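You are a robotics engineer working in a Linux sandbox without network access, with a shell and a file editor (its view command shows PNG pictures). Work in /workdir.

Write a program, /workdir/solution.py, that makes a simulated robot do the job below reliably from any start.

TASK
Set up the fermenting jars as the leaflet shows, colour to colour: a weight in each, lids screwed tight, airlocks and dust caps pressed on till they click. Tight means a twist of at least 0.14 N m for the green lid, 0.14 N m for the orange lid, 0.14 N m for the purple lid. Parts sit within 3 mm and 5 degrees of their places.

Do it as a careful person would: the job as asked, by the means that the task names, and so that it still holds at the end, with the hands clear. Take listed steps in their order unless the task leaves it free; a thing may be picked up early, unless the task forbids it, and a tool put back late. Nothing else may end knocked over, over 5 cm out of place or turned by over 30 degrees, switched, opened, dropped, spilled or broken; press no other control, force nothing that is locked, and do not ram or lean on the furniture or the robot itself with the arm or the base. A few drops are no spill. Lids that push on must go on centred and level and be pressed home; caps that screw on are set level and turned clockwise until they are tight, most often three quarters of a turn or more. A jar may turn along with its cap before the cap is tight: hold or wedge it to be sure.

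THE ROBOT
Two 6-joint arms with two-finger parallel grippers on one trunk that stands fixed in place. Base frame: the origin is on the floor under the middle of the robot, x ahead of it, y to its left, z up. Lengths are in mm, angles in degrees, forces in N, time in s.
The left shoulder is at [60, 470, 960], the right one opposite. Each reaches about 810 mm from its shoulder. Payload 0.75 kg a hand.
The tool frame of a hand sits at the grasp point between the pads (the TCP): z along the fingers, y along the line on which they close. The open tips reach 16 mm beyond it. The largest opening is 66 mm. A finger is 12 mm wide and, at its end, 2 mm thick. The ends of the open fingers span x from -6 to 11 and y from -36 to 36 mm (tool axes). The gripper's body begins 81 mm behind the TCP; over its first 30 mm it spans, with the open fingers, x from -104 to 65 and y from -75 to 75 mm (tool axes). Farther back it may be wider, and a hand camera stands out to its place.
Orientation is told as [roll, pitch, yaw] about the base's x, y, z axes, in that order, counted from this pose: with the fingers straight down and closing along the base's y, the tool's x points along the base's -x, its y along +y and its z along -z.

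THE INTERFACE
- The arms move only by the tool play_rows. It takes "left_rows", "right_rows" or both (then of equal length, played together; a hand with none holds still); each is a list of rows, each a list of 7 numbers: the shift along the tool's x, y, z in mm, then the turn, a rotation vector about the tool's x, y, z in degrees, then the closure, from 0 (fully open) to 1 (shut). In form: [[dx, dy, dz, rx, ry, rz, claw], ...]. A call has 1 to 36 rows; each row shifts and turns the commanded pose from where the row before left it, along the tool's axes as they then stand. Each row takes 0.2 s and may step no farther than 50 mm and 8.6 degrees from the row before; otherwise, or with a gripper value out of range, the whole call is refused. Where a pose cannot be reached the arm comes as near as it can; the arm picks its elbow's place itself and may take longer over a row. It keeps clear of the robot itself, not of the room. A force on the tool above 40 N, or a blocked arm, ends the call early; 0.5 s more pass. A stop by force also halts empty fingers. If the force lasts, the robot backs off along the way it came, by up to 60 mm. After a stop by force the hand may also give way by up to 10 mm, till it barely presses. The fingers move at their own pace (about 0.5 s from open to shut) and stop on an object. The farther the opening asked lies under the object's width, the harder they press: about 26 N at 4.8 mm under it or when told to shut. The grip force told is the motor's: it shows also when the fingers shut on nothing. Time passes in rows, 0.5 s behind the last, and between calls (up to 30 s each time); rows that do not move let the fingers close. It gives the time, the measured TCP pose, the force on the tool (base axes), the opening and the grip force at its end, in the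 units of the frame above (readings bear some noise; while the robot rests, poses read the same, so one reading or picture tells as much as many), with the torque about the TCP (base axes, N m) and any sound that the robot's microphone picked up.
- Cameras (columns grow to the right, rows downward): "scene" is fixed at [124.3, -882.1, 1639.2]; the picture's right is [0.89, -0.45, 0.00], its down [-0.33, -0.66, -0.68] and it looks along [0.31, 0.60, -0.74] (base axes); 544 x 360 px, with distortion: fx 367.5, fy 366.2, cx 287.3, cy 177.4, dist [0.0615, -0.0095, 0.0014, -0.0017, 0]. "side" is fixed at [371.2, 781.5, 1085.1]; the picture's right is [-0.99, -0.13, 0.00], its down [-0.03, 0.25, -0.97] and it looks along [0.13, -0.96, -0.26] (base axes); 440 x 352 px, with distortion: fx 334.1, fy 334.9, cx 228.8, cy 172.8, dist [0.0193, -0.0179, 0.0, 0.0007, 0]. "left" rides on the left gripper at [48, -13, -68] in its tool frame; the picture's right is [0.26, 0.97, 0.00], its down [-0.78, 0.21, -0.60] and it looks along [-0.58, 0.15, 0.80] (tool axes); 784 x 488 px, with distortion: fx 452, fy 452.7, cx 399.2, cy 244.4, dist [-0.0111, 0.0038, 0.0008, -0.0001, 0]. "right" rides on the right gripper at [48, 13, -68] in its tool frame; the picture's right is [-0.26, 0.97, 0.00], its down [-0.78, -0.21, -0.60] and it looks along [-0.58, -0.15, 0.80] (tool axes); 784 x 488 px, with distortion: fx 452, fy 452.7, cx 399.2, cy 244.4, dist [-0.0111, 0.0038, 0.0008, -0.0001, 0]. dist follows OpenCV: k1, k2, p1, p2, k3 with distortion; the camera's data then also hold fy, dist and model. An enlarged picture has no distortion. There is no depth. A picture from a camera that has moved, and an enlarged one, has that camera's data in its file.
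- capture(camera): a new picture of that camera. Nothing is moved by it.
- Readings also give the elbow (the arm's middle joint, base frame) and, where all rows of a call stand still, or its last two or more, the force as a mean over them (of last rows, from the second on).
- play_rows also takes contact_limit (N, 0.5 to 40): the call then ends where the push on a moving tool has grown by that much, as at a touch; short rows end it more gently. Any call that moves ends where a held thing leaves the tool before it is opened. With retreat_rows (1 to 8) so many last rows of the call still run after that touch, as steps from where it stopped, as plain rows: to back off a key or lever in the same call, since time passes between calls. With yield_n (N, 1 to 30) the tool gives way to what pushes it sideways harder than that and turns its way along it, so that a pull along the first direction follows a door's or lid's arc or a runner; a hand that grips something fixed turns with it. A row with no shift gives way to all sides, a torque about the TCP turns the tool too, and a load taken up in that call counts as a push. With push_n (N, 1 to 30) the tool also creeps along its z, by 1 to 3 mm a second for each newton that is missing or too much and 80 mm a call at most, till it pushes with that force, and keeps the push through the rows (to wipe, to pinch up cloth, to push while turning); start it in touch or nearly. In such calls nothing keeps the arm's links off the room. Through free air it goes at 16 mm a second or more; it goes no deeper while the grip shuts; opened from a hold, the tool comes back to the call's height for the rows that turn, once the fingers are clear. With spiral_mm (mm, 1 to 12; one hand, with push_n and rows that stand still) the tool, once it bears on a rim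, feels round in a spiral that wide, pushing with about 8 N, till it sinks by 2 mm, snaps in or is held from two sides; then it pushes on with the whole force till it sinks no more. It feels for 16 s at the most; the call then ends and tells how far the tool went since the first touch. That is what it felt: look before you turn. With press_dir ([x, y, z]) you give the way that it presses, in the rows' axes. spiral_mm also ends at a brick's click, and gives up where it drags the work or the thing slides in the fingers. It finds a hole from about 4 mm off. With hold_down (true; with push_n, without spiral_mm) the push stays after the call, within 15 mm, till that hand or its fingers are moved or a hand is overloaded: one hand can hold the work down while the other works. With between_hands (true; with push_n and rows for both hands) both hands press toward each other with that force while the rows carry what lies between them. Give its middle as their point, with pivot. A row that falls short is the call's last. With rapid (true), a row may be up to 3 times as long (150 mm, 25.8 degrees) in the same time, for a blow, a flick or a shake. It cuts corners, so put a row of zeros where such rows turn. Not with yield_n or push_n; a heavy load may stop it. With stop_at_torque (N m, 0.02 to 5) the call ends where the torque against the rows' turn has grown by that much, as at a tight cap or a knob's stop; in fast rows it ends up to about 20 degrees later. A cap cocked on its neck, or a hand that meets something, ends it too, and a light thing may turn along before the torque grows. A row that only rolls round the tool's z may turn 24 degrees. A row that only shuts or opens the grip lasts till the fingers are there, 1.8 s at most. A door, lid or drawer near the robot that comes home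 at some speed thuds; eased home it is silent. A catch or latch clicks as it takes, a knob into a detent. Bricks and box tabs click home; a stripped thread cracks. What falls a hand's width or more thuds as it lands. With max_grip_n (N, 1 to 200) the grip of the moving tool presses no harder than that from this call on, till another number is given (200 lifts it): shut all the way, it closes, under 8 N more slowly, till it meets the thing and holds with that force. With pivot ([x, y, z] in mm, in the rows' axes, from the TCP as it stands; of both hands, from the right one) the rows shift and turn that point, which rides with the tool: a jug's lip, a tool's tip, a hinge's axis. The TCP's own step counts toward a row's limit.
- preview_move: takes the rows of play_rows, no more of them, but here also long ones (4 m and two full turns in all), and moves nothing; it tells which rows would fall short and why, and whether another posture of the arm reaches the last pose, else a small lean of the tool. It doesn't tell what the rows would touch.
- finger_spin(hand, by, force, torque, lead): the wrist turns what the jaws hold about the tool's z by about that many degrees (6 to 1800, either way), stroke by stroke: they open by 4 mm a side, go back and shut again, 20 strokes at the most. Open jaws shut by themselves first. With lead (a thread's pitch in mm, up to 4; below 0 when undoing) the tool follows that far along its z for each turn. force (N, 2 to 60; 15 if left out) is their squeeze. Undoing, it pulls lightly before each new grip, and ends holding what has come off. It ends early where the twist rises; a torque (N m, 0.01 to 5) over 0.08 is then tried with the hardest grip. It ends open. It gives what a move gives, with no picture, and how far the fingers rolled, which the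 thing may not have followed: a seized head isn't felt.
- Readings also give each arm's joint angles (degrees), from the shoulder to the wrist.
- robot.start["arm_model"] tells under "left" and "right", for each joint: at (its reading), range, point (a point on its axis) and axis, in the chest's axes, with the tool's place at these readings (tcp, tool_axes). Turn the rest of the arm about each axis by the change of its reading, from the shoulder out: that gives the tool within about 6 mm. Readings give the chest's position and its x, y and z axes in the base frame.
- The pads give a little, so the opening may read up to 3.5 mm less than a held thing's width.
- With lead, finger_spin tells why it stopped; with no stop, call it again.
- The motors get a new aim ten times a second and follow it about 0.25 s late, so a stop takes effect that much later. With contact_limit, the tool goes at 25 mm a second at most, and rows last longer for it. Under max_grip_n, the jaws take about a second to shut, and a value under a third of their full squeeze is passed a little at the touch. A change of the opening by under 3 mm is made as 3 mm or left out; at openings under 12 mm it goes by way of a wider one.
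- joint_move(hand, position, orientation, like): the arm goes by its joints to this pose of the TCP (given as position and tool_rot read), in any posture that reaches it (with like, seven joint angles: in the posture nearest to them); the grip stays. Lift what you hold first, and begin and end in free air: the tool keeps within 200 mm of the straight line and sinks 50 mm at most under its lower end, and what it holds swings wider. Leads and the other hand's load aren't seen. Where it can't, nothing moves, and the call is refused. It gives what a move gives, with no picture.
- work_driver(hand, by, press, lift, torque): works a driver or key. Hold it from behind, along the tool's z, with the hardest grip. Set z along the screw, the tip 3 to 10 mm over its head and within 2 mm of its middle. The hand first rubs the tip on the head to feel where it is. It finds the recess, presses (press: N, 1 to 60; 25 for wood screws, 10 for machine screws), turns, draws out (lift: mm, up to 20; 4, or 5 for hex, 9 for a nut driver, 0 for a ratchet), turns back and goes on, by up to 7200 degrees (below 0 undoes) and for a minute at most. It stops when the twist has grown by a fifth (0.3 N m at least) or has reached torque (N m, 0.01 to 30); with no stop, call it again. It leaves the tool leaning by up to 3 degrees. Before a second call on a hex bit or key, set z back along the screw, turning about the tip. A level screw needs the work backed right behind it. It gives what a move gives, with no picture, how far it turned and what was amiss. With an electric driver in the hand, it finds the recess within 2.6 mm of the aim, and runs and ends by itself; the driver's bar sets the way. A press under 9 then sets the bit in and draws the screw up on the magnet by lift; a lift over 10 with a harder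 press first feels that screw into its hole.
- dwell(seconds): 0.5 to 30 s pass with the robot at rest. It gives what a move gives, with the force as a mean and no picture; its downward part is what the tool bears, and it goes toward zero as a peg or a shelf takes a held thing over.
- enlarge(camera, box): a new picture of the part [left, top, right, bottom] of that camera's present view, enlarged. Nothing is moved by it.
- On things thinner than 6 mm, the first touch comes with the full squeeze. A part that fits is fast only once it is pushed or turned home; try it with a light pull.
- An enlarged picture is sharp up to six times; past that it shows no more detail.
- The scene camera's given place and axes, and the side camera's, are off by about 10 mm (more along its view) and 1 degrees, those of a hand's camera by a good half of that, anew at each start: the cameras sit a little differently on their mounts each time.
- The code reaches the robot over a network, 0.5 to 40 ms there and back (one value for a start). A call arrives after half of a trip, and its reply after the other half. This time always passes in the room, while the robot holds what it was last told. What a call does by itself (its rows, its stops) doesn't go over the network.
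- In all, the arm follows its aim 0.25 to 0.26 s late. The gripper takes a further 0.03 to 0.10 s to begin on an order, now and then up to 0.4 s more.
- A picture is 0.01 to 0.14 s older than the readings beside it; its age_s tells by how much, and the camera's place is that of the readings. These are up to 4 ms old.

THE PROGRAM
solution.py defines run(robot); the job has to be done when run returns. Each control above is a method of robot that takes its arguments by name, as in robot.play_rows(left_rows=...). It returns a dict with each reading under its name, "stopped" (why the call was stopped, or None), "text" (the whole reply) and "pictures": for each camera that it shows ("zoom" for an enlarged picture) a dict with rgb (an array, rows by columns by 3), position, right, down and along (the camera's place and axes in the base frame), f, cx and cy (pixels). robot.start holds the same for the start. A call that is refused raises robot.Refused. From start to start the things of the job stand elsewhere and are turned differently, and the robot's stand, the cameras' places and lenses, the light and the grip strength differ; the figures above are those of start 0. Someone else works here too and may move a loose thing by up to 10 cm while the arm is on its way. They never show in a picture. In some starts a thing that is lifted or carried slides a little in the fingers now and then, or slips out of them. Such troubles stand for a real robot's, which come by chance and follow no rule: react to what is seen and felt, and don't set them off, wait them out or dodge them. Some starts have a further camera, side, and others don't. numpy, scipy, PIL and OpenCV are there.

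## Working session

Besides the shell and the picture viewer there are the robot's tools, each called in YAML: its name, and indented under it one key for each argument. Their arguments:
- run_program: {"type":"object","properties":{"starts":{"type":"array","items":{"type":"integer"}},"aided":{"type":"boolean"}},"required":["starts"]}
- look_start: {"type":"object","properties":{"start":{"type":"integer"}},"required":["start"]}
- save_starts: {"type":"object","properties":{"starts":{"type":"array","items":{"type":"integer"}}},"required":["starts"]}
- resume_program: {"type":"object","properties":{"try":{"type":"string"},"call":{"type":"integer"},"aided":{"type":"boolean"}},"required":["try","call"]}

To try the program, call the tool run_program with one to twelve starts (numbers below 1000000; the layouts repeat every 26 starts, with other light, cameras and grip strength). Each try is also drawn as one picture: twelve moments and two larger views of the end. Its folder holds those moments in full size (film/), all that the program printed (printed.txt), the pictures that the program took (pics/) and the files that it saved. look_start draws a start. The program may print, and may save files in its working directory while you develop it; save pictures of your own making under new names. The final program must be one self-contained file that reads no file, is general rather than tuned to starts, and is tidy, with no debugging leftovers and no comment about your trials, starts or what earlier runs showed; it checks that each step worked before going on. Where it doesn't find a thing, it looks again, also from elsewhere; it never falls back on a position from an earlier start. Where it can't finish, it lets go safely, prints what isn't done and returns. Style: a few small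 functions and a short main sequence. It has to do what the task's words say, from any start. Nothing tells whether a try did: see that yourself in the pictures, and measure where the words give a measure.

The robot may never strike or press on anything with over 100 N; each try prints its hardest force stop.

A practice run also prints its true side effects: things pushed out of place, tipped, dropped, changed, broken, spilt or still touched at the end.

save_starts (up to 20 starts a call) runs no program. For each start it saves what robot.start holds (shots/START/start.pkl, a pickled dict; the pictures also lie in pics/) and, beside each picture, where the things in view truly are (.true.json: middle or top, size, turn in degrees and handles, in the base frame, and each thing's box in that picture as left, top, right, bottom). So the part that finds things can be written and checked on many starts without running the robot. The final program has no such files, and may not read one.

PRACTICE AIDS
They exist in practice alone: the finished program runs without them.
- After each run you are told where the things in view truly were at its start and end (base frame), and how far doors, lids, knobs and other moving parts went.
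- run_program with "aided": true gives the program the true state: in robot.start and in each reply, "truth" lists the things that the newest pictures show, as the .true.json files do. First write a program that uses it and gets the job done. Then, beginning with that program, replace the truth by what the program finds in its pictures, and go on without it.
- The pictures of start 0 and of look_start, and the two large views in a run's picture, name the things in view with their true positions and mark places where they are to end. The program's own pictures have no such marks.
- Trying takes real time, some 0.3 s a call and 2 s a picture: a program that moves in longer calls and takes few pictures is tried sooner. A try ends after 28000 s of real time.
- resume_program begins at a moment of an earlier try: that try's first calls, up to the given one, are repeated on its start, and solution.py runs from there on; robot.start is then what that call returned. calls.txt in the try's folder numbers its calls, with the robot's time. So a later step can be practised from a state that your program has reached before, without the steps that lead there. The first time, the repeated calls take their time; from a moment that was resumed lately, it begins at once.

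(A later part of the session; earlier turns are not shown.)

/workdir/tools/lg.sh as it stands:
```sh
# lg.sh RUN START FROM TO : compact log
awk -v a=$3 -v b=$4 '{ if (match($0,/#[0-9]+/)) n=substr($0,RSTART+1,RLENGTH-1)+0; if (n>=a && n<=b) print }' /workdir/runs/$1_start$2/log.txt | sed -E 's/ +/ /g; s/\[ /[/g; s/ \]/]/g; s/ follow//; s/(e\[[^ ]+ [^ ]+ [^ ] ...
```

run_program:
  starts: [130,131,132,133,134,149,135,137,139,141,142,143]
  aided: true

```text
start 130: the program ran to its end; ended at 1164 s after 631 calls; force stops 0; side effects: none; picture: runs/027_start130/film.png
truly, at the start (base frame, mm): jar holder middle [630.0, -124.0, 755.0], turned -107.0 degrees; cabbage jar middle [565.0, 229.0, 795.0], turned -80.0 degrees; pickle weight middle [418.0, -69.0, 753.0], turned -51.0 degrees; carrot jar middle [675.0, 144.0, 795.0], turned -87.0 degrees; pickle weight middle [467.0, -158.0, 753.0], turned -87.0 degrees; beetroot jar middle [534.0, 90.0, 795.0], turned -90.0 degrees; pickle weight middle [465.0, -228.0, 753.0], turned -92.0 degrees; green lid middle [449.0, -486.0, 754.0], turned -115.0 degrees; green airlock middle [759.0, -417.0, 782.0], turned -68.0 degrees; green dust cap middle [398.0, 204.0, 749.0], turned -70.0 degrees; orange lid middle [609.0, -334.0, 754.0], turned -91.0 degrees; orange airlock middle [783.0, -477.0, 782.0], turned -68.0 degrees; orange dust cap middle [369.0, 23.0, 749.0], turned -109.0 degrees; purple lid middle [388.0, -296.0, 754.0], turned -103.0 degrees; purple airlock middle [735.0, -356.0, 782.0], turned -68.0 degrees; purple dust cap middle [400.0, 89.0, 749.0], turned -69.0 degrees
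truly, at the end (base frame, mm): jar holder middle [356.0, -75.0, 755.0], turned -89.0 degrees; cabbage jar middle [354.0, 20.0, 801.0], turned 158.0 degrees; pickle weight middle [359.0, -171.0, 841.0], turned -158.0 degrees; carrot jar middle [357.0, -75.0, 801.0], turned 144.0 degrees; pickle weight middle [354.0, -76.0, 841.0], turned -138.0 degrees; beetroot jar middle [357.0, -171.0, 801.0], turned -146.0 degrees; pickle weight middle [352.0, 19.0, 841.0], turned -153.0 degrees; green lid middle [354.0, 20.0, 857.0], turned 39.0 degrees; green airlock middle [354.0, 20.0, 893.0], turned -54.0 degrees; green dust cap middle [354.0, 20.0, 925.0], turned -59.0 degrees; orange lid middle [357.0, -75.0, 857.0], turned 67.0 degrees; orange airlock middle [357.0, -75.0, 893.0], turned -35.0 degrees; orange dust cap middle [357.0, -75.0, 925.0], turned -35.0 degrees; purple lid middle [357.0, -171.0, 857.0], turned 64.0 degrees; purple airlock middle [357.0, -171.0, 893.0], turned -32.0 degrees; purple dust cap middle [357.0, -171.0, 925.0], turned -76.0 degrees
fit_one: the right arm was stopped: stopped in row 10 (right hand): the held thing left the tool; the commanded pose is now the measured one
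slide_back: the holder is not back in its place
slide_back: the holder is not back in its place
slide_back: the holder is not back in its place
slide_back: the holder is not back in its place
slide_back: the holder is not back in its place
slide_back: the holder is not back in its place
Not done: holder back in its place

start 131: the program ran to its end; ended at 1342 s after 746 calls; force stops 0; side effects: none; picture: runs/027_start131/film.png
truly, at the start (base frame, mm): jar holder middle [600.0, -42.0, 755.0], turned -104.0 degrees; cabbage jar middle [565.0, 274.0, 795.0], turned -106.0 degrees; pickle weight middle [441.0, 40.0, 753.0], turned -57.0 degrees; carrot jar middle [689.0, 214.0, 795.0], turned -75.0 degrees; pickle weight middle [440.0, -68.0, 753.0], turned -90.0 degrees; beetroot jar middle [540.0, 164.0, 795.0], turned -84.0 degrees; pickle weight middle [428.0, -139.0, 753.0], turned -97.0 degrees; green lid middle [461.0, -374.0, 754.0], turned -113.0 degrees; green airlock middle [691.0, -379.0, 782.0], turned -125.0 degrees; green dust cap middle [354.0, 280.0, 749.0], turned -67.0 degrees; orange lid middle [549.0, -294.0, 754.0], turned -93.0 degrees; orange airlock middle [654.0, -432.0, 782.0], turned -125.0 degrees; orange dust cap middle [434.0, 145.0, 749.0], turned -118.0 degrees; purple lid middle [414.0, -260.0, 754.0], turned -121.0 degrees; purple airlock middle [729.0, -326.0, 782.0], turned -125.0 degrees; purple dust cap middle [346.0, 130.0, 749.0], turned -96.0 degrees
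truly, at the end (base frame, mm): jar holder middle [599.0, -42.0, 755.0], turned -104.0 degrees; cabbage jar middle [621.0, 50.0, 801.0], turned 132.0 degrees; pickle weight middle [574.0, -134.0, 841.0], turned -131.0 degrees; carrot jar middle [598.0, -41.0, 801.0], turned 171.0 degrees; pickle weight middle [622.0, 51.0, 841.0], turned 104.0 degrees; beetroot jar middle [574.0, -134.0, 801.0], turned 152.0 degrees; pickle weight middle [597.0, -41.0, 841.0], turned 106.0 degrees; green lid middle [621.0, 50.0, 857.0], turned 53.0 degrees; green airlock middle [621.0, 50.0, 893.0], turned -130.0 degrees; green dust cap middle [621.0, 50.0, 925.0], turned -55.0 degrees; orange lid middle [598.0, -41.0, 857.0], turned 75.0 degrees; orange airlock middle [598.0, -41.0, 893.0], turned -90.0 degrees; orange dust cap middle [598.0, -41.0, 925.0], turned -161.0 degrees; purple lid middle [574.0, -134.0, 857.0], turned -24.0 degrees; purple airlock middle [574.0, -134.0, 893.0], turned -108.0 degrees; purple dust cap middle [574.0, -134.0, 925.0], turned -85.0 degrees
fit_one: the holder has been moved

start 132: the program ran to its end; ended at 1362 s after 727 calls; force stops 0; side effects: none; picture: runs/027_start132/film.png
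truly, at the start (base frame, mm): jar holder middle [592.0, -161.0, 755.0], turned -92.0 degrees; cabbage jar middle [546.0, 211.0, 795.0], turned -98.0 degrees; pickle weight middle [453.0, -28.0, 753.0], turned -111.0 degrees; carrot jar middle [648.0, 175.0, 795.0], turned -120.0 degrees; pickle weight middle [457.0, -145.0, 753.0], turned -63.0 degrees; beetroot jar middle [545.0, 75.0, 795.0], turned -72.0 degrees; pickle weight middle [485.0, -276.0, 753.0], turned -115.0 degrees; green lid middle [522.0, -496.0, 754.0], turned -84.0 degrees; green airlock middle [706.0, -451.0, 782.0], turned -125.0 degrees; green dust cap middle [468.0, 214.0, 749.0], turned -125.0 degrees; orange lid middle [558.0, -410.0, 754.0], turned -101.0 degrees; orange airlock middle [668.0, -504.0, 782.0], turned -125.0 degrees; orange dust cap middle [409.0, 53.0, 749.0], turned -98.0 degrees; purple lid middle [386.0, -338.0, 754.0], turned -62.0 degrees; purple airlock middle [743.0, -397.0, 782.0], turned -125.0 degrees; purple dust cap middle [342.0, 41.0, 749.0], turned -115.0 degrees
truly, at the end (base frame, mm): jar holder middle [592.0, -157.0, 755.0], turned -93.0 degrees; cabbage jar middle [596.0, -61.0, 801.0], turned 173.0 degrees; pickle weight middle [589.0, -253.0, 841.0], turned 155.0 degrees; carrot jar middle [592.0, -155.0, 801.0], turned -137.0 degrees; pickle weight middle [590.0, -156.0, 841.0], turned 177.0 degrees; beetroot jar middle [587.0, -252.0, 801.0], turned -154.0 degrees; pickle weight middle [594.0, -60.0, 841.0], turned -143.0 degrees; green lid middle [596.0, -61.0, 857.0], turned 118.0 degrees; green airlock middle [596.0, -61.0, 893.0], turned -110.0 degrees; green dust cap middle [596.0, -61.0, 925.0], turned -151.0 degrees; orange lid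 middle [592.0, -155.0, 857.0], turned 91.0 degrees; orange airlock middle [592.0, -155.0, 893.0], turned -68.0 degrees; orange dust cap middle [592.0, -155.0, 925.0], turned -71.0 degrees; purple lid middle [587.0, -252.0, 857.0], turned 108.0 degrees; purple airlock middle [587.0, -252.0, 893.0], turned -91.0 degrees; purple dust cap middle [587.0, -252.0, 925.0], turned -128.0 degrees
fit_one: there is no way to take the holder

start 133: the program ran to its end; ended at 1335 s after 742 calls; force stops 0; side effects: none; picture: runs/027_start133/film.png
truly, at the start (base frame, mm): jar holder middle [613.0, -135.0, 755.0], turned -80.0 degrees; cabbage jar middle [549.0, 200.0, 795.0], turned -75.0 degrees; pickle weight middle [468.0, -49.0, 753.0], turned -99.0 degrees; carrot jar middle [681.0, 176.0, 795.0], turned -97.0 degrees; pickle weight middle [436.0, -133.0, 753.0], turned -83.0 degrees; beetroot jar middle [568.0, 106.0, 795.0], turned -97.0 degrees; pickle weight middle [428.0, -234.0, 753.0], turned -85.0 degrees; green lid middle [491.0, -505.0, 754.0], turned -96.0 degrees; green airlock middle [714.0, -404.0, 782.0], turned -112.0 degrees; green dust cap middle [402.0, 164.0, 749.0], turned -65.0 degrees; orange lid middle [603.0, -396.0, 754.0], turned -91.0 degrees; orange airlock middle [690.0, -464.0, 782.0], turned -112.0 degrees; orange dust cap middle [426.0, 48.0, 749.0], turned -109.0 degrees; purple lid middle [434.0, -313.0, 754.0], turned -97.0 degrees; purple airlock middle [738.0, -343.0, 782.0], turned -112.0 degrees; purple dust cap middle [483.0, 126.0, 749.0], turned -89.0 degrees
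truly, at the end (base frame, mm): jar holder middle [611.0, -124.0, 755.0], turned -79.0 degrees; cabbage jar middle [592.0, -30.0, 801.0], turned 151.0 degrees; pickle weight middle [626.0, -219.0, 841.0], turned -140.0 degrees; carrot jar middle [610.0, -125.0, 801.0], turned -122.0 degrees; pickle weight middle [608.0, -126.0, 841.0], turned 177.0 degrees; beetroot jar middle [627.0, -219.0, 801.0], turned 165.0 degrees; pickle weight middle [592.0, -30.0, 841.0], turned 112.0 degrees; green lid middle [592.0, -30.0, 857.0], turned 40.0 degrees; green airlock middle [592.0, -30.0, 893.0], turned -18.0 degrees; green dust cap middle [592.0, -30.0, 925.0], turned -38.0 degrees; orange lid middle [610.0, -125.0, 857.0], turned 115.0 degrees; orange airlock middle [610.0, -125.0, 893.0], turned -50.0 degrees; orange dust cap middle [610.0, -125.0, 925.0], turned -70.0 degrees; purple lid middle [627.0, -219.0, 857.0], turned 84.0 degrees; purple airlock middle [627.0, -219.0, 893.0], turned -66.0 degrees; purple dust cap middle [627.0, -219.0, 925.0], turned -35.0 degrees
fit_one: the holder has been moved

start 134: the program ran to its end; ended at 1460 s after 840 calls; force stops 0; side effects: none; picture: runs/027_start134/film.png
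truly, at the start (base frame, mm): jar holder middle [626.0, -133.0, 755.0], turned -87.0 degrees; cabbage jar middle [611.0, 226.0, 795.0], turned -71.0 degrees; pickle weight middle [463.0, -42.0, 753.0], turned -80.0 degrees; carrot jar middle [651.0, 100.0, 795.0], turned -90.0 degrees; pickle weight middle [473.0, -149.0, 753.0], turned -76.0 degrees; beetroot jar middle [544.0, 123.0, 795.0], turned -113.0 degrees; pickle weight middle [407.0, -147.0, 753.0], turned -79.0 degrees; green lid middle [366.0, -389.0, 754.0], turned -68.0 degrees; green airlock middle [672.0, -428.0, 782.0], turned -109.0 degrees; green dust cap middle [386.0, 174.0, 749.0], turned -97.0 degrees; orange lid middle [564.0, -351.0, 754.0], turned -78.0 degrees; orange airlock middle [650.0, -490.0, 782.0], turned -109.0 degrees; orange dust cap middle [394.0, 41.0, 749.0], turned -113.0 degrees; purple lid middle [421.0, -254.0, 754.0], turned -74.0 degrees; purple airlock middle [693.0, -367.0, 782.0], turned -109.0 degrees; purple dust cap middle [450.0, 163.0, 749.0], turned -95.0 degrees
truly, at the end (base frame, mm): jar holder middle [353.0, -138.0, 755.0], turned -90.0 degrees; cabbage jar middle [352.0, -42.0, 801.0], turned -155.0 degrees; pickle weight middle [353.0, -233.0, 841.0], turned -89.0 degrees; carrot jar middle [354.0, -137.0, 801.0], turned -151.0 degrees; pickle weight middle [353.0, -137.0, 841.0], turned -90.0 degrees; beetroot jar middle [353.0, -233.0, 801.0], turned -151.0 degrees; pickle weight middle [352.0, -42.0, 841.0], turned -95.0 degrees; green lid middle [352.0, -42.0, 857.0], turned 127.0 degrees; green airlock middle [352.0, -42.0, 893.0], turned -113.0 degrees; green dust cap middle [352.0, -42.0, 925.0], turned -91.0 degrees; orange lid middle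 [354.0, -137.0, 857.0], turned 112.0 degrees; orange airlock middle [354.0, -137.0, 893.0], turned -55.0 degrees; orange dust cap middle [354.0, -137.0, 925.0], turned -168.0 degrees; purple lid middle [353.0, -233.0, 857.0], turned 71.0 degrees; purple airlock middle [353.0, -233.0, 893.0], turned -70.0 degrees; purple dust cap middle [353.0, -233.0, 925.0], turned -142.0 degrees
fit_one: the holder has been moved
fit_one: the holder has been moved
slide_back: the holder is not back in its place
slide_back: the holder is not back in its place
slide_back: the holder is not back in its place
slide_back: the holder is not back in its place
slide_back: the holder is not back in its place
slide_back: the holder is not back in its place
Not done: holder back in its place

start 149: the program ran to its end; ended at 1397 s after 734 calls; force stops 0; side effects: none; picture: runs/027_start149/film.png
truly, at the start (base frame, mm): jar holder middle [575.0, -134.0, 755.0], turned -94.0 degrees; cabbage jar middle [550.0, 223.0, 795.0], turned -72.0 degrees; pickle weight middle [406.0, -132.0, 753.0], turned -106.0 degrees; carrot jar middle [678.0, 162.0, 795.0], turned -57.0 degrees; pickle weight middle [472.0, -157.0, 753.0], turned -78.0 degrees; beetroot jar middle [543.0, 115.0, 795.0], turned -104.0 degrees; pickle weight middle [477.0, -256.0, 753.0], turned -83.0 degrees; green lid middle [400.0, -443.0, 754.0], turned -52.0 degrees; green airlock middle [769.0, -374.0, 782.0], turned -121.0 degrees; green dust cap middle [464.0, 237.0, 749.0], turned -99.0 degrees; orange lid middle [644.0, -383.0, 754.0], turned -68.0 degrees; orange airlock middle [736.0, -430.0, 782.0], turned -121.0 degrees; orange dust cap middle [452.0, -25.0, 749.0], turned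 -118.0 degrees; purple lid middle [471.0, -344.0, 754.0], turned -72.0 degrees; purple airlock middle [802.0, -318.0, 782.0], turned -121.0 degrees; purple dust cap middle [453.0, 119.0, 749.0], turned -99.0 degrees
truly, at the end (base frame, mm): jar holder middle [575.0, -127.0, 755.0], turned -94.0 degrees; cabbage jar middle [581.0, -32.0, 801.0], turned -167.0 degrees; pickle weight middle [581.0, -32.0, 841.0], turned -158.0 degrees; carrot jar middle [573.0, -128.0, 801.0], turned -103.0 degrees; pickle weight middle [565.0, -222.0, 841.0], turned 147.0 degrees; beetroot jar middle [566.0, -222.0, 801.0], turned 148.0 degrees; pickle weight middle [571.0, -127.0, 841.0], turned -107.0 degrees; green lid middle [581.0, -32.0, 857.0], turned 117.0 degrees; green airlock middle [581.0, -32.0, 893.0], turned -66.0 degrees; green dust cap middle [581.0, -32.0, 925.0], turned -129.0 degrees; orange lid middle [573.0, -128.0, 857.0], turned 94.0 degrees; orange airlock middle [573.0, -128.0, 893.0], turned -76.0 degrees; orange dust cap middle [573.0, -128.0, 925.0], turned -83.0 degrees; purple lid middle [566.0, -222.0, 857.0], turned 13.0 degrees; purple airlock middle [566.0, -222.0, 893.0], turned -106.0 degrees; purple dust cap middle [566.0, -222.0, 925.0], turned 25.0 degrees
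fit_one: dropped on purpose

start 135: the program ran to its end; ended at 1306 s after 687 calls; force stops 0; side effects: none; picture: runs/027_start135/film.png
truly, at the start (base frame, mm): jar holder middle [574.0, -119.0, 755.0], turned -86.0 degrees; cabbage jar middle [558.0, 228.0, 795.0], turned -82.0 degrees; pickle weight middle [424.0, -56.0, 753.0], turned -64.0 degrees; carrot jar middle [674.0, 181.0, 795.0], turned -62.0 degrees; pickle weight middle [455.0, -141.0, 753.0], turned -108.0 degrees; beetroot jar middle [559.0, 105.0, 795.0], turned -101.0 degrees; pickle weight middle [456.0, -248.0, 753.0], turned -83.0 degrees; green lid middle [392.0, -442.0, 754.0], turned -128.0 degrees; green airlock middle [699.0, -461.0, 782.0], turned -52.0 degrees; green dust cap middle [355.0, 121.0, 749.0], turned -128.0 degrees; orange lid middle [558.0, -410.0, 754.0], turned -74.0 degrees; orange airlock middle [739.0, -512.0, 782.0], turned -52.0 degrees; orange dust cap middle [396.0, 45.0, 749.0], turned -63.0 degrees; purple lid middle [442.0, -334.0, 754.0], turned -94.0 degrees; purple airlock middle [659.0, -409.0, 782.0], turned -52.0 degrees; purple dust cap middle [480.0, 124.0, 749.0], turned -108.0 degrees
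truly, at the end (base frame, mm): jar holder middle [573.0, -112.0, 755.0], turned -86.0 degrees; cabbage jar middle [566.0, -18.0, 801.0], turned -176.0 degrees; pickle weight middle [578.0, -208.0, 841.0], turned 131.0 degrees; carrot jar middle [572.0, -112.0, 801.0], turned -87.0 degrees; pickle weight middle [571.0, -112.0, 841.0], turned 102.0 degrees; beetroot jar middle [579.0, -208.0, 801.0], turned 150.0 degrees; pickle weight middle [565.0, -18.0, 841.0], turned -95.0 degrees; green lid middle [566.0, -18.0, 857.0], turned 29.0 degrees; green airlock middle [566.0, -18.0, 893.0], turned 59.0 degrees; green dust cap middle [566.0, -18.0, 925.0], turned -110.0 degrees; orange lid middle [572.0, -112.0, 857.0], turned 93.0 degrees; orange airlock middle [572.0, -112.0, 893.0], turned 6.0 degrees; orange dust cap middle [572.0, -112.0, 925.0], turned 10.0 degrees; purple lid middle [579.0, -208.0, 857.0], turned 51.0 degrees; purple airlock middle [579.0, -208.0, 893.0], turned -11.0 degrees; purple dust cap middle [579.0, -208.0, 925.0], turned -99.0 degrees
fit_one: dropped on purpose

start 137: the program ran to its end; ended at 1376 s after 692 calls; force stops 0; side effects: none; picture: runs/027_start137/film.png
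truly, at the start (base frame, mm): jar holder middle [570.0, -121.0, 755.0], turned -96.0 degrees; cabbage jar middle [583.0, 239.0, 795.0], turned -97.0 degrees; pickle weight middle [445.0, -23.0, 753.0], turned -122.0 degrees; carrot jar middle [603.0, 157.0, 795.0], turned -87.0 degrees; pickle weight middle [421.0, -137.0, 753.0], turned -104.0 degrees; beetroot jar middle [563.0, 78.0, 795.0], turned -90.0 degrees; pickle weight middle [446.0, -244.0, 753.0], turned -61.0 degrees; green lid middle [401.0, -453.0, 754.0], turned -83.0 degrees; green airlock middle [773.0, -323.0, 782.0], turned -73.0 degrees; green dust cap middle [403.0, 201.0, 749.0], turned -79.0 degrees; orange lid middle [630.0, -355.0, 754.0], turned -94.0 degrees; orange airlock middle [792.0, -385.0, 782.0], turned -73.0 degrees; orange dust cap middle [379.0, -14.0, 749.0], turned -94.0 degrees; purple lid middle [405.0, -352.0, 754.0], turned -67.0 degrees; purple airlock middle [754.0, -261.0, 782.0], turned -73.0 degrees; purple dust cap middle [432.0, 110.0, 749.0], turned -71.0 degrees
truly, at the end (base frame, mm): jar holder middle [368.0, -75.0, 755.0], turned -89.0 degrees; cabbage jar middle [367.0, 20.0, 801.0], turned 105.0 degrees; pickle weight middle [367.0, -169.0, 841.0], turned 52.0 degrees; carrot jar middle [368.0, -76.0, 801.0], turned 116.0 degrees; pickle weight middle [367.0, -76.0, 841.0], turned 89.0 degrees; beetroot jar middle [368.0, -170.0, 801.0], turned 154.0 degrees; pickle weight middle [368.0, 19.0, 841.0], turned 155.0 degrees; green lid middle [367.0, 20.0, 857.0], turned 62.0 degrees; green airlock middle [367.0, 20.0, 893.0], turned -74.0 degrees; green dust cap middle [454.0, 397.0, 749.0], turned -71.0 degrees; orange lid middle [368.0, -76.0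, 857.0], turned 70.0 degrees; orange airlock middle [368.0, -76.0, 893.0], turned -50.0 degrees; orange dust cap middle [368.0, -76.0, 925.0], turned -36.0 degrees; purple lid middle [368.0, -170.0, 857.0], turned 78.0 degrees; purple airlock middle [368.0, -170.0, 893.0], turned -75.0 degrees; purple dust cap middle [368.0, -170.0, 925.0], turned -26.0 degrees
fit_one: dropped on purpose
fit_one: there is no way to take the green dust cap
fit_one: there is no way to take the green dust cap
fit_one: there is no way to take the green dust cap
fit_one: there is no way to take the green dust cap
fit_one: there is no way to take the green dust cap
fit_one: there is no way to take the green dust cap
Not done: green dust cap, holder back in its place

start 139: the program ran to its end; ended at 1242 s after 669 calls; force stops 0; side effects: none; picture: runs/027_start139/film.png
truly, at the start (base frame, mm): jar holder middle [601.0, -60.0, 755.0], turned -92.0 degrees; cabbage jar middle [660.0, 334.0, 795.0], turned -67.0 degrees; pickle weight middle [454.0, 43.0, 753.0], turned -78.0 degrees; carrot jar middle [682.0, 194.0, 795.0], turned -86.0 degrees; pickle weight middle [457.0, -43.0, 753.0], turned -62.0 degrees; beetroot jar middle [579.0, 213.0, 795.0], turned -93.0 degrees; pickle weight middle [463.0, -117.0, 753.0], turned -119.0 degrees; green lid middle [544.0, -351.0, 754.0], turned -82.0 degrees; green airlock middle [771.0, -271.0, 782.0], turned -74.0 degrees; green dust cap middle [473.0, 331.0, 749.0], turned -60.0 degrees; orange lid middle [579.0, -262.0, 754.0], turned -83.0 degrees; orange airlock middle [789.0, -334.0, 782.0], turned -74.0 degrees; orange dust cap middle [427.0, 120.0, 749.0], turned -97.0 degrees; purple lid middle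 [401.0, -222.0, 754.0], turned -60.0 degrees; purple airlock middle [754.0, -209.0, 782.0], turned -74.0 degrees; purple dust cap middle [475.0, 180.0, 749.0], turned -86.0 degrees
truly, at the end (base frame, mm): jar holder middle [603.0, -61.0, 755.0], turned -93.0 degrees; cabbage jar middle [607.0, 35.0, 801.0], turned 106.0 degrees; pickle weight middle [595.0, -157.0, 841.0], turned -147.0 degrees; carrot jar middle [602.0, -61.0, 801.0], turned -153.0 degrees; pickle weight middle [601.0, -60.0, 841.0], turned 152.0 degrees; beetroot jar middle [597.0, -157.0, 801.0], turned -143.0 degrees; pickle weight middle [607.0, 35.0, 841.0], turned 174.0 degrees; green lid middle [607.0, 35.0, 857.0], turned 24.0 degrees; green airlock middle [607.0, 35.0, 893.0], turned -54.0 degrees; green dust cap middle [607.0, 35.0, 925.0], turned -134.0 degrees; orange lid middle [602.0, -61.0, 857.0], turned 95.0 degrees; orange airlock middle [602.0, -61.0, 893.0], turned -54.0 degrees; orange dust cap middle [602.0, -61.0, 925.0], turned -117.0 degrees; purple lid middle [597.0, -157.0, 857.0], turned 136.0 degrees; purple airlock middle [597.0, -157.0, 893.0], turned -74.0 degrees; purple dust cap middle [597.0, -157.0, 925.0], turned -81.0 degrees
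fit_one: dropped on purpose

start 141: the program ran to its end; ended at 1408 s after 731 calls; force stops 0; side effects: none; picture: runs/027_start141/film.png
truly, at the start (base frame, mm): jar holder middle [634.0, -170.0, 755.0], turned -83.0 degrees; cabbage jar middle [572.0, 218.0, 795.0], turned -107.0 degrees; pickle weight middle [422.0, -81.0, 753.0], turned -92.0 degrees; carrot jar middle [650.0, 92.0, 795.0], turned -79.0 degrees; pickle weight middle [490.0, -101.0, 753.0], turned -116.0 degrees; beetroot jar middle [538.0, 86.0, 795.0], turned -91.0 degrees; pickle weight middle [464.0, -199.0, 753.0], turned -58.0 degrees; green lid middle [509.0, -502.0, 754.0], turned -55.0 degrees; green airlock middle [771.0, -425.0, 782.0], turned -78.0 degrees; green dust cap middle [410.0, 185.0, 749.0], turned -100.0 degrees; orange lid middle [588.0, -398.0, 754.0], turned -113.0 degrees; orange airlock middle [784.0, -488.0, 782.0], turned -78.0 degrees; orange dust cap middle [424.0, -13.0, 749.0], turned -96.0 degrees; purple lid middle [508.0, -287.0, 754.0], turned -118.0 degrees; purple airlock middle [757.0, -361.0, 782.0], turned -78.0 degrees; purple dust cap middle [377.0, 55.0, 749.0], turned -126.0 degrees
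truly, at the end (base frame, mm): jar holder middle [639.0, -102.0, 755.0], turned -82.0 degrees; cabbage jar middle [626.0, -7.0, 801.0], turned 144.0 degrees; pickle weight middle [651.0, -197.0, 841.0], turned 88.0 degrees; carrot jar middle [639.0, -103.0, 801.0], turned -128.0 degrees; pickle weight middle [638.0, -103.0, 841.0], turned -145.0 degrees; beetroot jar middle [651.0, -197.0, 801.0], turned 47.0 degrees; pickle weight middle [625.0, -7.0, 841.0], turned 157.0 degrees; green lid middle [626.0, -7.0, 857.0], turned 103.0 degrees; green airlock middle [626.0, -7.0, 893.0], turned -40.0 degrees; green dust cap middle [626.0, -7.0, 925.0], turned -82.0 degrees; orange lid middle [639.0, -103.0, 857.0], turned 59.0 degrees; orange airlock middle [639.0, -103.0, 893.0], turned -32.0 degrees; orange dust cap middle [639.0, -103.0, 925.0], turned -19.0 degrees; purple lid middle [651.0, -197.0, 857.0], turned -94.0 degrees; purple airlock middle [651.0, -197.0, 893.0], turned -56.0 degrees; purple dust cap middle [651.0, -197.0, 925.0], turned -152.0 degrees
fit_one: dropped on purpose

start 142: the program ran to its end; ended at 1601 s after 823 calls; force stops 0; side effects: none; picture: runs/027_start142/film.png
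truly, at the start (base frame, mm): jar holder middle [588.0, -74.0, 755.0], turned -89.0 degrees; cabbage jar middle [548.0, 318.0, 795.0], turned -97.0 degrees; pickle weight middle [474.0, 34.0, 753.0], turned -112.0 degrees; carrot jar middle [684.0, 148.0, 795.0], turned -73.0 degrees; pickle weight middle [467.0, -37.0, 753.0], turned -90.0 degrees; beetroot jar middle [563.0, 155.0, 795.0], turned -99.0 degrees; pickle weight middle [496.0, -106.0, 753.0], turned -105.0 degrees; green lid middle [484.0, -399.0, 754.0], turned -87.0 degrees; green airlock middle [739.0, -333.0, 782.0], turned -98.0 degrees; green dust cap middle [382.0, 179.0, 749.0], turned -117.0 degrees; orange lid middle [631.0, -309.0, 754.0], turned -71.0 degrees; orange airlock middle [730.0, -397.0, 782.0], turned -98.0 degrees; orange dust cap middle [489.0, 163.0, 749.0], turned -86.0 degrees; purple lid middle [523.0, -281.0, 754.0], turned -62.0 degrees; purple airlock middle [748.0, -268.0, 782.0], turned -98.0 degrees; purple dust cap middle [458.0, 223.0, 749.0], turned -76.0 degrees
truly, at the end (base frame, mm): jar holder middle [376.0, -75.0, 755.0], turned -90.0 degrees; cabbage jar middle [376.0, 4.0, 807.0], turned 171.0 degrees; pickle weight middle [462.0, -171.0, 753.0], turned -158.0 degrees; carrot jar middle [375.0, -74.0, 801.0], turned -106.0 degrees; pickle weight middle [467.0, -37.0, 753.0], turned -90.0 degrees; beetroot jar middle [374.0, -170.0, 801.0], turned -162.0 degrees; pickle weight middle [496.0, -106.0, 753.0], turned -105.0 degrees; green lid middle [484.0, -399.0, 754.0], turned -87.0 degrees; green airlock middle [739.0, -333.0, 782.0], turned -98.0 degrees; green dust cap middle [382.0, 179.0, 749.0], turned -117.0 degrees; orange lid middle [631.0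, -309.0, 754.0], turned -71.0 degrees; orange airlock middle [730.0, -397.0, 782.0], turned -98.0 degrees; orange dust cap middle [489.0, 163.0, 749.0], turned -86.0 degrees; purple lid middle [523.0, -281.0, 754.0], turned -62.0 degrees; purple airlock middle [748.0, -268.0, 782.0], turned -98.0 degrees; purple dust cap middle [458.0, 223.0, 749.0], turned -76.0 degrees
fit_one: dropped on purpose
fit_one: the green jar is nowhere to be seen
fit_one: the green jar is nowhere to be seen
fit_one: the green jar is nowhere to be seen
fit_one: the green jar is nowhere to be seen
fit_one: the green jar is nowhere to be seen
Not done: green jar, weight for the green jar, weight for the orange jar, weight for the purple jar, green lid, orange lid, purple lid, green airlock, orange airlock, purple airlock, purple dust cap, orange dust cap, green dust cap, holder back in its place

start 143: the program ran to its end; ended at 1379 s after 736 calls; force stops 0; side effects: none; picture: runs/027_start143/film.png
truly, at the start (base frame, mm): jar holder middle [625.0, -124.0, 755.0], turned -98.0 degrees; cabbage jar middle [674.0, 232.0, 795.0], turned -97.0 degrees; pickle weight middle [472.0, -70.0, 753.0], turned -90.0 degrees; carrot jar middle [566.0, 188.0, 795.0], turned -116.0 degrees; pickle weight middle [497.0, -164.0, 753.0], turned -104.0 degrees; beetroot jar middle [585.0, 99.0, 795.0], turned -94.0 degrees; pickle weight middle [419.0, -240.0, 753.0], turned -96.0 degrees; green lid middle [506.0, -497.0, 754.0], turned -66.0 degrees; green airlock middle [684.0, -410.0, 782.0], turned -67.0 degrees; green dust cap middle [357.0, 114.0, 749.0], turned -75.0 degrees; orange lid middle [561.0, -397.0, 754.0], turned -97.0 degrees; orange airlock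 middle [709.0, -470.0, 782.0], turned -67.0 degrees; orange dust cap middle [394.0, 11.0, 749.0], turned -109.0 degrees; purple lid middle [339.0, -253.0, 754.0], turned -72.0 degrees; purple airlock middle [659.0, -350.0, 782.0], turned -67.0 degrees; purple dust cap middle [445.0, 102.0, 749.0], turned -80.0 degrees
truly, at the end (base frame, mm): jar holder middle [627.0, -114.0, 755.0], turned -99.0 degrees; cabbage jar middle [641.0, -19.0, 801.0], turned 127.0 degrees; pickle weight middle [625.0, -113.0, 841.0], turned -120.0 degrees; carrot jar middle [626.0, -113.0, 801.0], turned -177.0 degrees; pickle weight middle [609.0, -208.0, 841.0], turned -138.0 degrees; beetroot jar middle [610.0, -209.0, 801.0], turned 134.0 degrees; pickle weight middle [639.0, -18.0, 841.0], turned -110.0 degrees; green lid middle [641.0, -19.0, 857.0], turned 79.0 degrees; green airlock middle [641.0, -19.0, 893.0], turned 30.0 degrees; green dust cap middle [641.0, -19.0, 925.0], turned -61.0 degrees; orange lid middle [626.0, -113.0, 857.0], turned 89.0 degrees; orange airlock middle [626.0, -113.0, 893.0], turned -26.0 degrees; orange dust cap middle [626.0, -113.0, 925.0], turned -67.0 degrees; purple lid middle [610.0, -209.0, 857.0], turned 154.0 degrees; purple airlock middle [610.0, -209.0, 893.0], turned -44.0 degrees; purple dust cap middle [610.0, -209.0, 925.0], turned -72.0 degrees
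fit_one: the holder has been moved
fit_one: dropped on purpose
```

```bash
cd /workdir && for s in 130 134 141 143 132; do echo "--- $s"; grep -n '^!!\|^\*\*\|FIND holder\|SEE holder' runs/027_start$s/log.txt | sed -E 's/ +/ /g' | cut -c1-130 | head -22; done
```

```text
--- 130
20: FIND holder in 16: [ 631.2 -125.7 739.6]
88: #120 SEE holder q1.00 at[ 632.9 -124.1 739.9] d[0.5 0.9 0.3] ERR[ 0.3 1. -0.1] tilt0 yaw-0.4 
102: #136 SEE holder q1.00 at[369.6 -78.2 740.1] d[ 0.2 -0. 0.1] ERR[-0.1 0.4 0.1] tilt0 yaw0.1 
104:** SHIFT -55 0
106: #139 SEE holder q1.00 at[369.5 -78.6 740.1] d[-0.1 -0.4 -0. ] ERR[-0.2 0. 0.1] tilt0 yaw0.1 
112:!! fit_one: the right arm was stopped: stopped in row 10 (right hand): the held thing left the tool; the commanded pose is now
115: #150 SEE holder q1.00 at[358.9 -78.3 739.9] d[-11.4 -2.6 -0.1] ERR[ 0.2 0.3 -0.1] tilt0 yaw0.2 
129: #164 SEE holder q1.00 at[359.6 -79.5 739.9] d[ 0.7 -1.3 0. ] ERR[ 0.9 -1. -0.1] tilt0 yaw0.0 
148: #186 SEE holder q1.00 at[358.9 -78.4 739.8] d[-0.8 1.1 -0.2] ERR[ 1.2 -1.8 -0.2] tilt0 yaw-0.1 
166: #207 SEE holder q1.00 at[358.5 -78.2 740.1] d[-0.4 0.2 0.3] ERR[ 0.8 -1.7 0.1] tilt0 yaw-0.1 
511: #602 SEE holder q1.00 at[359.3 -76.4 740. ] d[ 0.8 1.8 -0.1] ERR[ 0.6 -0.9 -0. ] tilt0 yaw-0.2 
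512:!! slide_back: the holder is not back in its place
515: #607 SEE holder q1.00 at[359. -76.5 739.9] d[-0.2 -0.1 -0. ] ERR[ 0.3 -0.9 -0.1] tilt0 yaw-0.2 
516:!! slide_back: the holder is not back in its place
519: #612 SEE holder q1.00 at[359.2 -76.9 740.1] d[ 0.1 -0.4 0.2] ERR[ 0.5 -1.3 0.1] tilt0 yaw-0.2 
520:!! slide_back: the holder is not back in its place
523: #617 SEE holder q1.00 at[358.9 -76.7 740.1] d[-0.3 0.2 0. ] ERR[ 0.1 -1.1 0.1] tilt0 yaw-0.3 
524:!! slide_back: the holder is not back in its place
527: #622 SEE holder q1.00 at[359. -76.4 740.2] d[0.2 0.3 0. ] ERR[ 0.3 -0.8 0.2] tilt0 yaw-0.2 
528:!! slide_back: the holder is not back in its place
531: #627 SEE holder q1.00 at[359.3 -76.6 740.2] d[ 0.2 -0.2 0. ] ERR[ 0.5 -1. 0.2] tilt0 yaw-0.2 
532:!! slide_back: the holder is not back in its place
--- 134
20: FIND holder in 16: [ 628.5 -137.3 740.1]
153: #199 SEE holder q0.92 at[ 627.8 -139. 740. ] d[-0.5 -0.2 -0.1] ERR[-1. -0.3 -0. ] tilt0 yaw-0.3 
167: #215 SEE holder q0.97 at[368.6 -78.9 740.1] d[0.3 0.3 0.1] ERR[ 0.4 -0.4 0.1] tilt0 yaw-0.7 
171: #220 SEE holder q1.00 at[368.9 -78. 739.5] d[ 0.4 1. -0.6] ERR[ 0.7 0.6 -0.5] tilt0 yaw-0.4 
190: #242 SEE holder q1.00 at[368.4 -76.9 739.1] d[-0.6 1.1 -0.4] ERR[ 1.1 -0.4 -0.9] tilt0 yaw0.2 
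208: #263 SEE holder q1.00 at[367.5 -77.3 739.5] d[-0.9 -0.4 0.4] ERR[ 0.2 -0.7 -0.5] tilt0 yaw0.2 
252:** SHIFT -60 10
268: #330 SEE holder q0.97 at[320.9 -73. 739.3] d[11.2 -2.2 -0.2] ERR[-0.4 1.1 -0.7] tilt0 yaw-0.3 
277: #344 SEE holder q0.04 at[368. -80. 740.] d[0. 0. 0.] ERR[46.8 -5.5 0. ] tilt0 yaw1.5 NOT SEEN
278: FIND holder in 1: [321.1 -73.5 740.3]
279:!! fit_one: the holder has been moved
307: #384 SEE holder q0.96 at[320.8 -73.2 740. ] d[-0.4 0.3 -0.3] ERR[-0.5 1. 0. ] tilt0 yaw-0.2 
321: #400 SEE holder q0.36 at[363.6 -79.8 740. ] d[0. 0. 0.] ERR[13.4 -1.3 0. ] tilt0 yaw-1.2 NOT SEEN
322: FIND holder in 1: [349.9 -77.2 740. ]
326:!! fit_one: the holder has been moved
362: #451 SEE holder q1.00 at[355.4 -81.4 739.8] d[-3. 2. -0.1] ERR[ 0.2 0. -0.2] tilt0 yaw-0.1 
665: #796 SEE holder q1.00 at[355.3 -81.2 739.9] d[-0.1 0.2 0. ] ERR[ 0.1 0.3 -0.1] tilt0 yaw-0.3 
678: #811 SEE holder q1.00 at[ 355.3 -140.5 739.6] d[ 0.8 2.1 -0.3] ERR[-0.4 0.9 -0.4] tilt0 yaw0.2 
679:!! slide_back: the holder is not back in its place
682: #816 SEE holder q1.00 at[ 355.5 -140.5 739.4] d[ 0.2 -0. -0.1] ERR[-0.2 0.9 -0.6] tilt0 yaw0.2 
683:!! slide_back: the holder is not back in its place
686: #821 SEE holder q1.00 at[ 355.9 -140.6 739.5] d[ 0.4 -0.1 0. ] ERR[ 0.1 0.8 -0.5] tilt0 yaw0.3 
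--- 141
20: FIND holder in 16: [ 629.1 -168.8 739.5]
92: #126 SEE holder q0.10 at[ 629.1 -168.8 739.5] d[0. 0. 0.] ERR[ -7.5 -59.5 -0.5] tilt0 yaw-0.6 NOT SEEN
93: FIND holder in 1: [ 636.2 -108.9 739.5]
95: #129 SEE holder q1.00 at[ 636.4 -109.3 739.6] d[ 0.2 -0.5 0.1] ERR[-0.2 -0.1 -0.4] tilt0 yaw-0.3 
108: #143 SEE holder q1.00 at[366.8 -82.7 739.7] d[-0.5 -1. -0.3] ERR[ 0.2 0.7 -0.3] tilt0 yaw0.4 
112: #148 SEE holder q1.00 at[368.4 -83.8 738.2] d[ 1.6 -1.1 -1.5] ERR[ 1.8 -0.4 -1.8] tilt0 yaw0.4 
129: #167 SEE holder q1.00 at[368. -82.6 737.9] d[-0.4 1.2 -0.3] ERR[ 2.4 -1.2 -2.1] tilt0 yaw0.1 
137:** DROP orange jar way [491. -28.1 892.1]
140:!! fit_one: dropped on purpose
187: #231 SEE holder q1.00 at[366.7 -81.8 738.7] d[-1.3 0.8 0.8] ERR[ 1.1 0.6 -1.3] tilt0 yaw-0.0 
207: #255 SEE holder q1.00 at[366. -83.3 738.6] d[-0.7 -1.5 -0.1] ERR[ 0.4 -0.9 -1.4] tilt0 yaw0.2 
565: #662 SEE holder q1.00 at[366.1 -81.4 738.7] d[0.1 1.8 0. ] ERR[ 0.5 -0.1 -1.3] tilt0 yaw-0.0 
576: #675 SEE holder q1.00 at[ 366.3 -124.1 738.5] d[ 0.2 3.4 -0.2] ERR[ 0.7 0.3 -1.5] tilt0 yaw0.2 
592: #695 SEE holder q1.00 at[ 457.6 -119.4 739.4] d[1.2 2.3 0.9] ERR[-0.1 0.9 -0.6] tilt0 yaw0.6 
607: #712 SEE holder q1.00 at[ 547.7 -112.3 739.5] d[0.8 1.1 0.1] ERR[ 0.1 1. -0.5] tilt0 yaw-0.1 
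622: #729 SEE holder q1.00 at[ 635.7 -100.5 739.3] d[-0.1 2.1 -0.2] ERR[ 1.1 0.7 -0.7] tilt0 yaw-0.5 
--- 143
20: FIND holder in 16: [ 627.1 -126.7 739.6]
89: #121 SEE holder q1.00 at[ 627.4 -128.2 739.7] d[0.3 0.1 0.1] ERR[ 0.4 0.1 -0.3] tilt0 yaw-0.7 
103: #137 SEE holder q1.00 at[368.7 -77.5 739.8] d[-0.3 -0.2 -0.2] ERR[-0.8 -0.6 -0.2] tilt0 yaw-0.5 
107: #142 SEE holder q0.07 at[368.7 -77.5 739.8] d[0. 0. 0.] ERR[ 71.2 -12.6 -0.2] tilt0 yaw-0.5 NOT SEEN
108: FIND holder in 1: no
110: #145 SEE holder q0.06 at[368.7 -77.5 739.8] d[0. 0. 0.] ERR[ 71.2 -12.6 -0.2] tilt0 yaw-0.5 NOT SEEN
111: FIND holder in 1: no
113: #148 SEE holder q0.03 at[368.7 -77.5 739.8] d[0. 0. 0.] ERR[ 71.2 -12.6 -0.2] tilt0 yaw-0.5 NOT SEEN
114: FIND holder in 1: no
117: FIND holder in 1: [297.3 -64.5 739.8]
118:!! fit_one: the holder has been moved
121: #158 SEE holder q1.00 at[297.1 -64.7 740.2] d[-0.2 -0.2 0.4] ERR[-0.5 -0.5 0.2] tilt0 yaw-0.2 
145: #184 SEE holder q1.00 at[297.4 -64.3 740.6] d[0.3 0.4 0.4] ERR[-0.2 -0.1 0.6] tilt0 yaw-0.2 
158: #199 SEE holder q1.00 at[367.1 -80.3 740.4] d[ 0.1 -0.1 0.4] ERR[0.6 0.6 0.4] tilt0 yaw-0.3 
161: #204 SEE holder q1.00 at[367.1 -81.9 740.2] d[ 0.1 -1.6 -0.1] ERR[ 0.7 -1.1 0.2] tilt0 yaw-0.6 
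168:** DROP purple jar way [ 409.3 -135. 884. ]
171:!! fit_one: dropped on purpose
180: #227 SEE holder q1.00 at[366.4 -80.5 740. ] d[-0.7 1.5 -0.2] ERR[-0. 0.4 0. ] tilt0 yaw-0.3 
194: #241 SEE holder q0.98 at[366.7 -81.8 740.2] d[ 0.2 -1.3 0.1] ERR[ 0.2 -0.9 0.2] tilt0 yaw-0.5 
212: #261 SEE holder q1.00 at[367.7 -80.3 740.3] d[1. 1.5 0.1] ERR[ 1.2 -1.4 0.3] tilt0 yaw-0.7 
230: #282 SEE holder q1.00 at[365.8 -80.1 740.2] d[-1.8 0.2 -0.1] ERR[-0.6 -1.3 0.2] tilt0 yaw-0.6 
573: #668 SEE holder q1.00 at[367.2 -79. 740.5] d[1.3 1.1 0.3] ERR[ 0.7 -1.1 0.5] tilt0 yaw0.2 
--- 132
20: FIND holder in 16: [ 592.3 -168.6 739.4]
74: #105 SEE holder q1.00 at[ 592.5 -167.5 740. ] d[-0.2 0.3 0.6] ERR[-0. -0.1 -0. ] tilt0 yaw-0.5 
85: #116 SEE holder q0.97 at[368.3 -76.9 740.3] d[-0.2 -0.3 0.3] ERR[ 0. -0.6 0.3] tilt0 yaw-0.4 
89: #121 SEE holder q1.00 at[368.4 -76. 739.9] d[ 0.1 1. -0.4] ERR[ 0.1 0.3 -0.1] tilt0 yaw-0.4 
119: #155 SEE holder q1.00 at[367.9 -74.5 739.7] d[-0.5 1.5 -0.2] ERR[-0.4 0.8 -0.3] tilt0 yaw0.6 
137:** SHIFT -60 -30
208:!! fit_one: there is no way to take the holder
226: #279 SEE holder q1.00 at[368. -75. 740.] d[ 0.1 -0.6 0.3] ERR[-0.3 0.3 0. ] tilt0 yaw0.4 
558: #657 SEE holder q1.00 at[368.1 -74.3 740.1] d[0.1 0.7 0.1] ERR[-0.3 0. 0.1] tilt0 yaw0.4 
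573: #674 SEE holder q1.00 at[ 368.6 -161. 739.8] d[ 0.8 0.3 -0.4] ERR[ 0.1 0.3 -0.2] tilt0 yaw0.5 
588: #693 SEE holder q1.00 at[ 442.9 -160.8 740. ] d[-0.3 1. 0.3] ERR[-0.6 0.2 0. ] tilt0 yaw-0.4 
602: #709 SEE holder q1.00 at[ 517.3 -160.8 739.9] d[-0.4 1.8 -0.1] ERR[-0.2 -0.1 -0.1] tilt0 yaw-0.2 
616: #725 SEE holder q1.00 at[ 593. -162.9 739.7] d[ 0.4 1. -0.2] ERR[ 0.4 0.5 -0.3] tilt0 yaw0.5 
```

```bash
cd /workdir && for s in 137 142; do echo "--- $s"; grep -n '^!!\|^\*\*\|FIND\|NOT SEEN' runs/027_start$s/log.txt | sed -E 's/ +/ /g' | cut -c1-130 | head -14; done
```

```text
--- 137
20: FIND holder in 16: [ 570.4 -124.2 739.8]
21: FIND orange jar in 16: [604.8 155. 739.9]
22: FIND green airlock in 16: [ 770.3 -328.2 746.2]
23: FIND orange airlock in 16: [ 788.9 -390.1 745.8]
24: FIND purple airlock in 16: [ 752.3 -265.9 746.1]
25: FIND weight for the green jar in 16: [ 445. -244.2 740.1]
26: FIND weight for the orange jar in 16: [ 421. -137.9 740.1]
27: FIND weight for the purple jar in 16: [445.6 -23.8 740.2]
154:** DROP green jar way [485.3 110.4 892.3]
157:!! fit_one: dropped on purpose
165: #212 SEE green jar q0.00 at[489.6 105.8 740. ] d[0. 0. 0.] ERR[ 63.6 -244.6 25. ] tilt90 NOT SEEN
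168: #217 SEE green jar q0.00 at[489.6 105.8 740. ] d[0. 0. 0.] ERR[ 63.6 -244.6 25. ] tilt90 NOT SEEN
169: FIND green jar in 1: no
171: #220 SEE green jar q0.00 at[489.6 105.8 740. ] d[0. 0. 0.] ERR[ 63.6 -244.6 25. ] tilt90 NOT SEEN
--- 142
20: FIND holder in 16: [582.7 -71.9 740. ]
21: FIND orange jar in 16: [677.3 150.2 739.9]
22: FIND green airlock in 16: [ 734.7 -330.6 746.1]
23: FIND orange airlock in 16: [ 726.1 -395.1 746. ]
24: FIND purple airlock in 16: [ 743.5 -266.4 746. ]
25: FIND weight for the green jar in 16: [ 491.2 -103.9 740.1]
26: FIND weight for the orange jar in 16: [468.5 36.9 740.1]
27: FIND weight for the purple jar in 16: [462.1 -34.6 740.3]
122:** DROP green jar way [372.7 29.3 914.9]
125:!! fit_one: dropped on purpose
136: #180 SEE green jar q0.13 at[374.3 24.1 740. ] d[0. 0. 0.] ERR[ 3.9 19.3 -12. ] tilt29 NOT SEEN
137: FIND green jar in 1: no
139: #183 SEE green jar q0.31 at[374.3 24.1 740. ] d[0. 0. 0.] ERR[ 3.9 19.3 -12. ] tilt29 NOT SEEN
140: FIND green jar in 1: no
```

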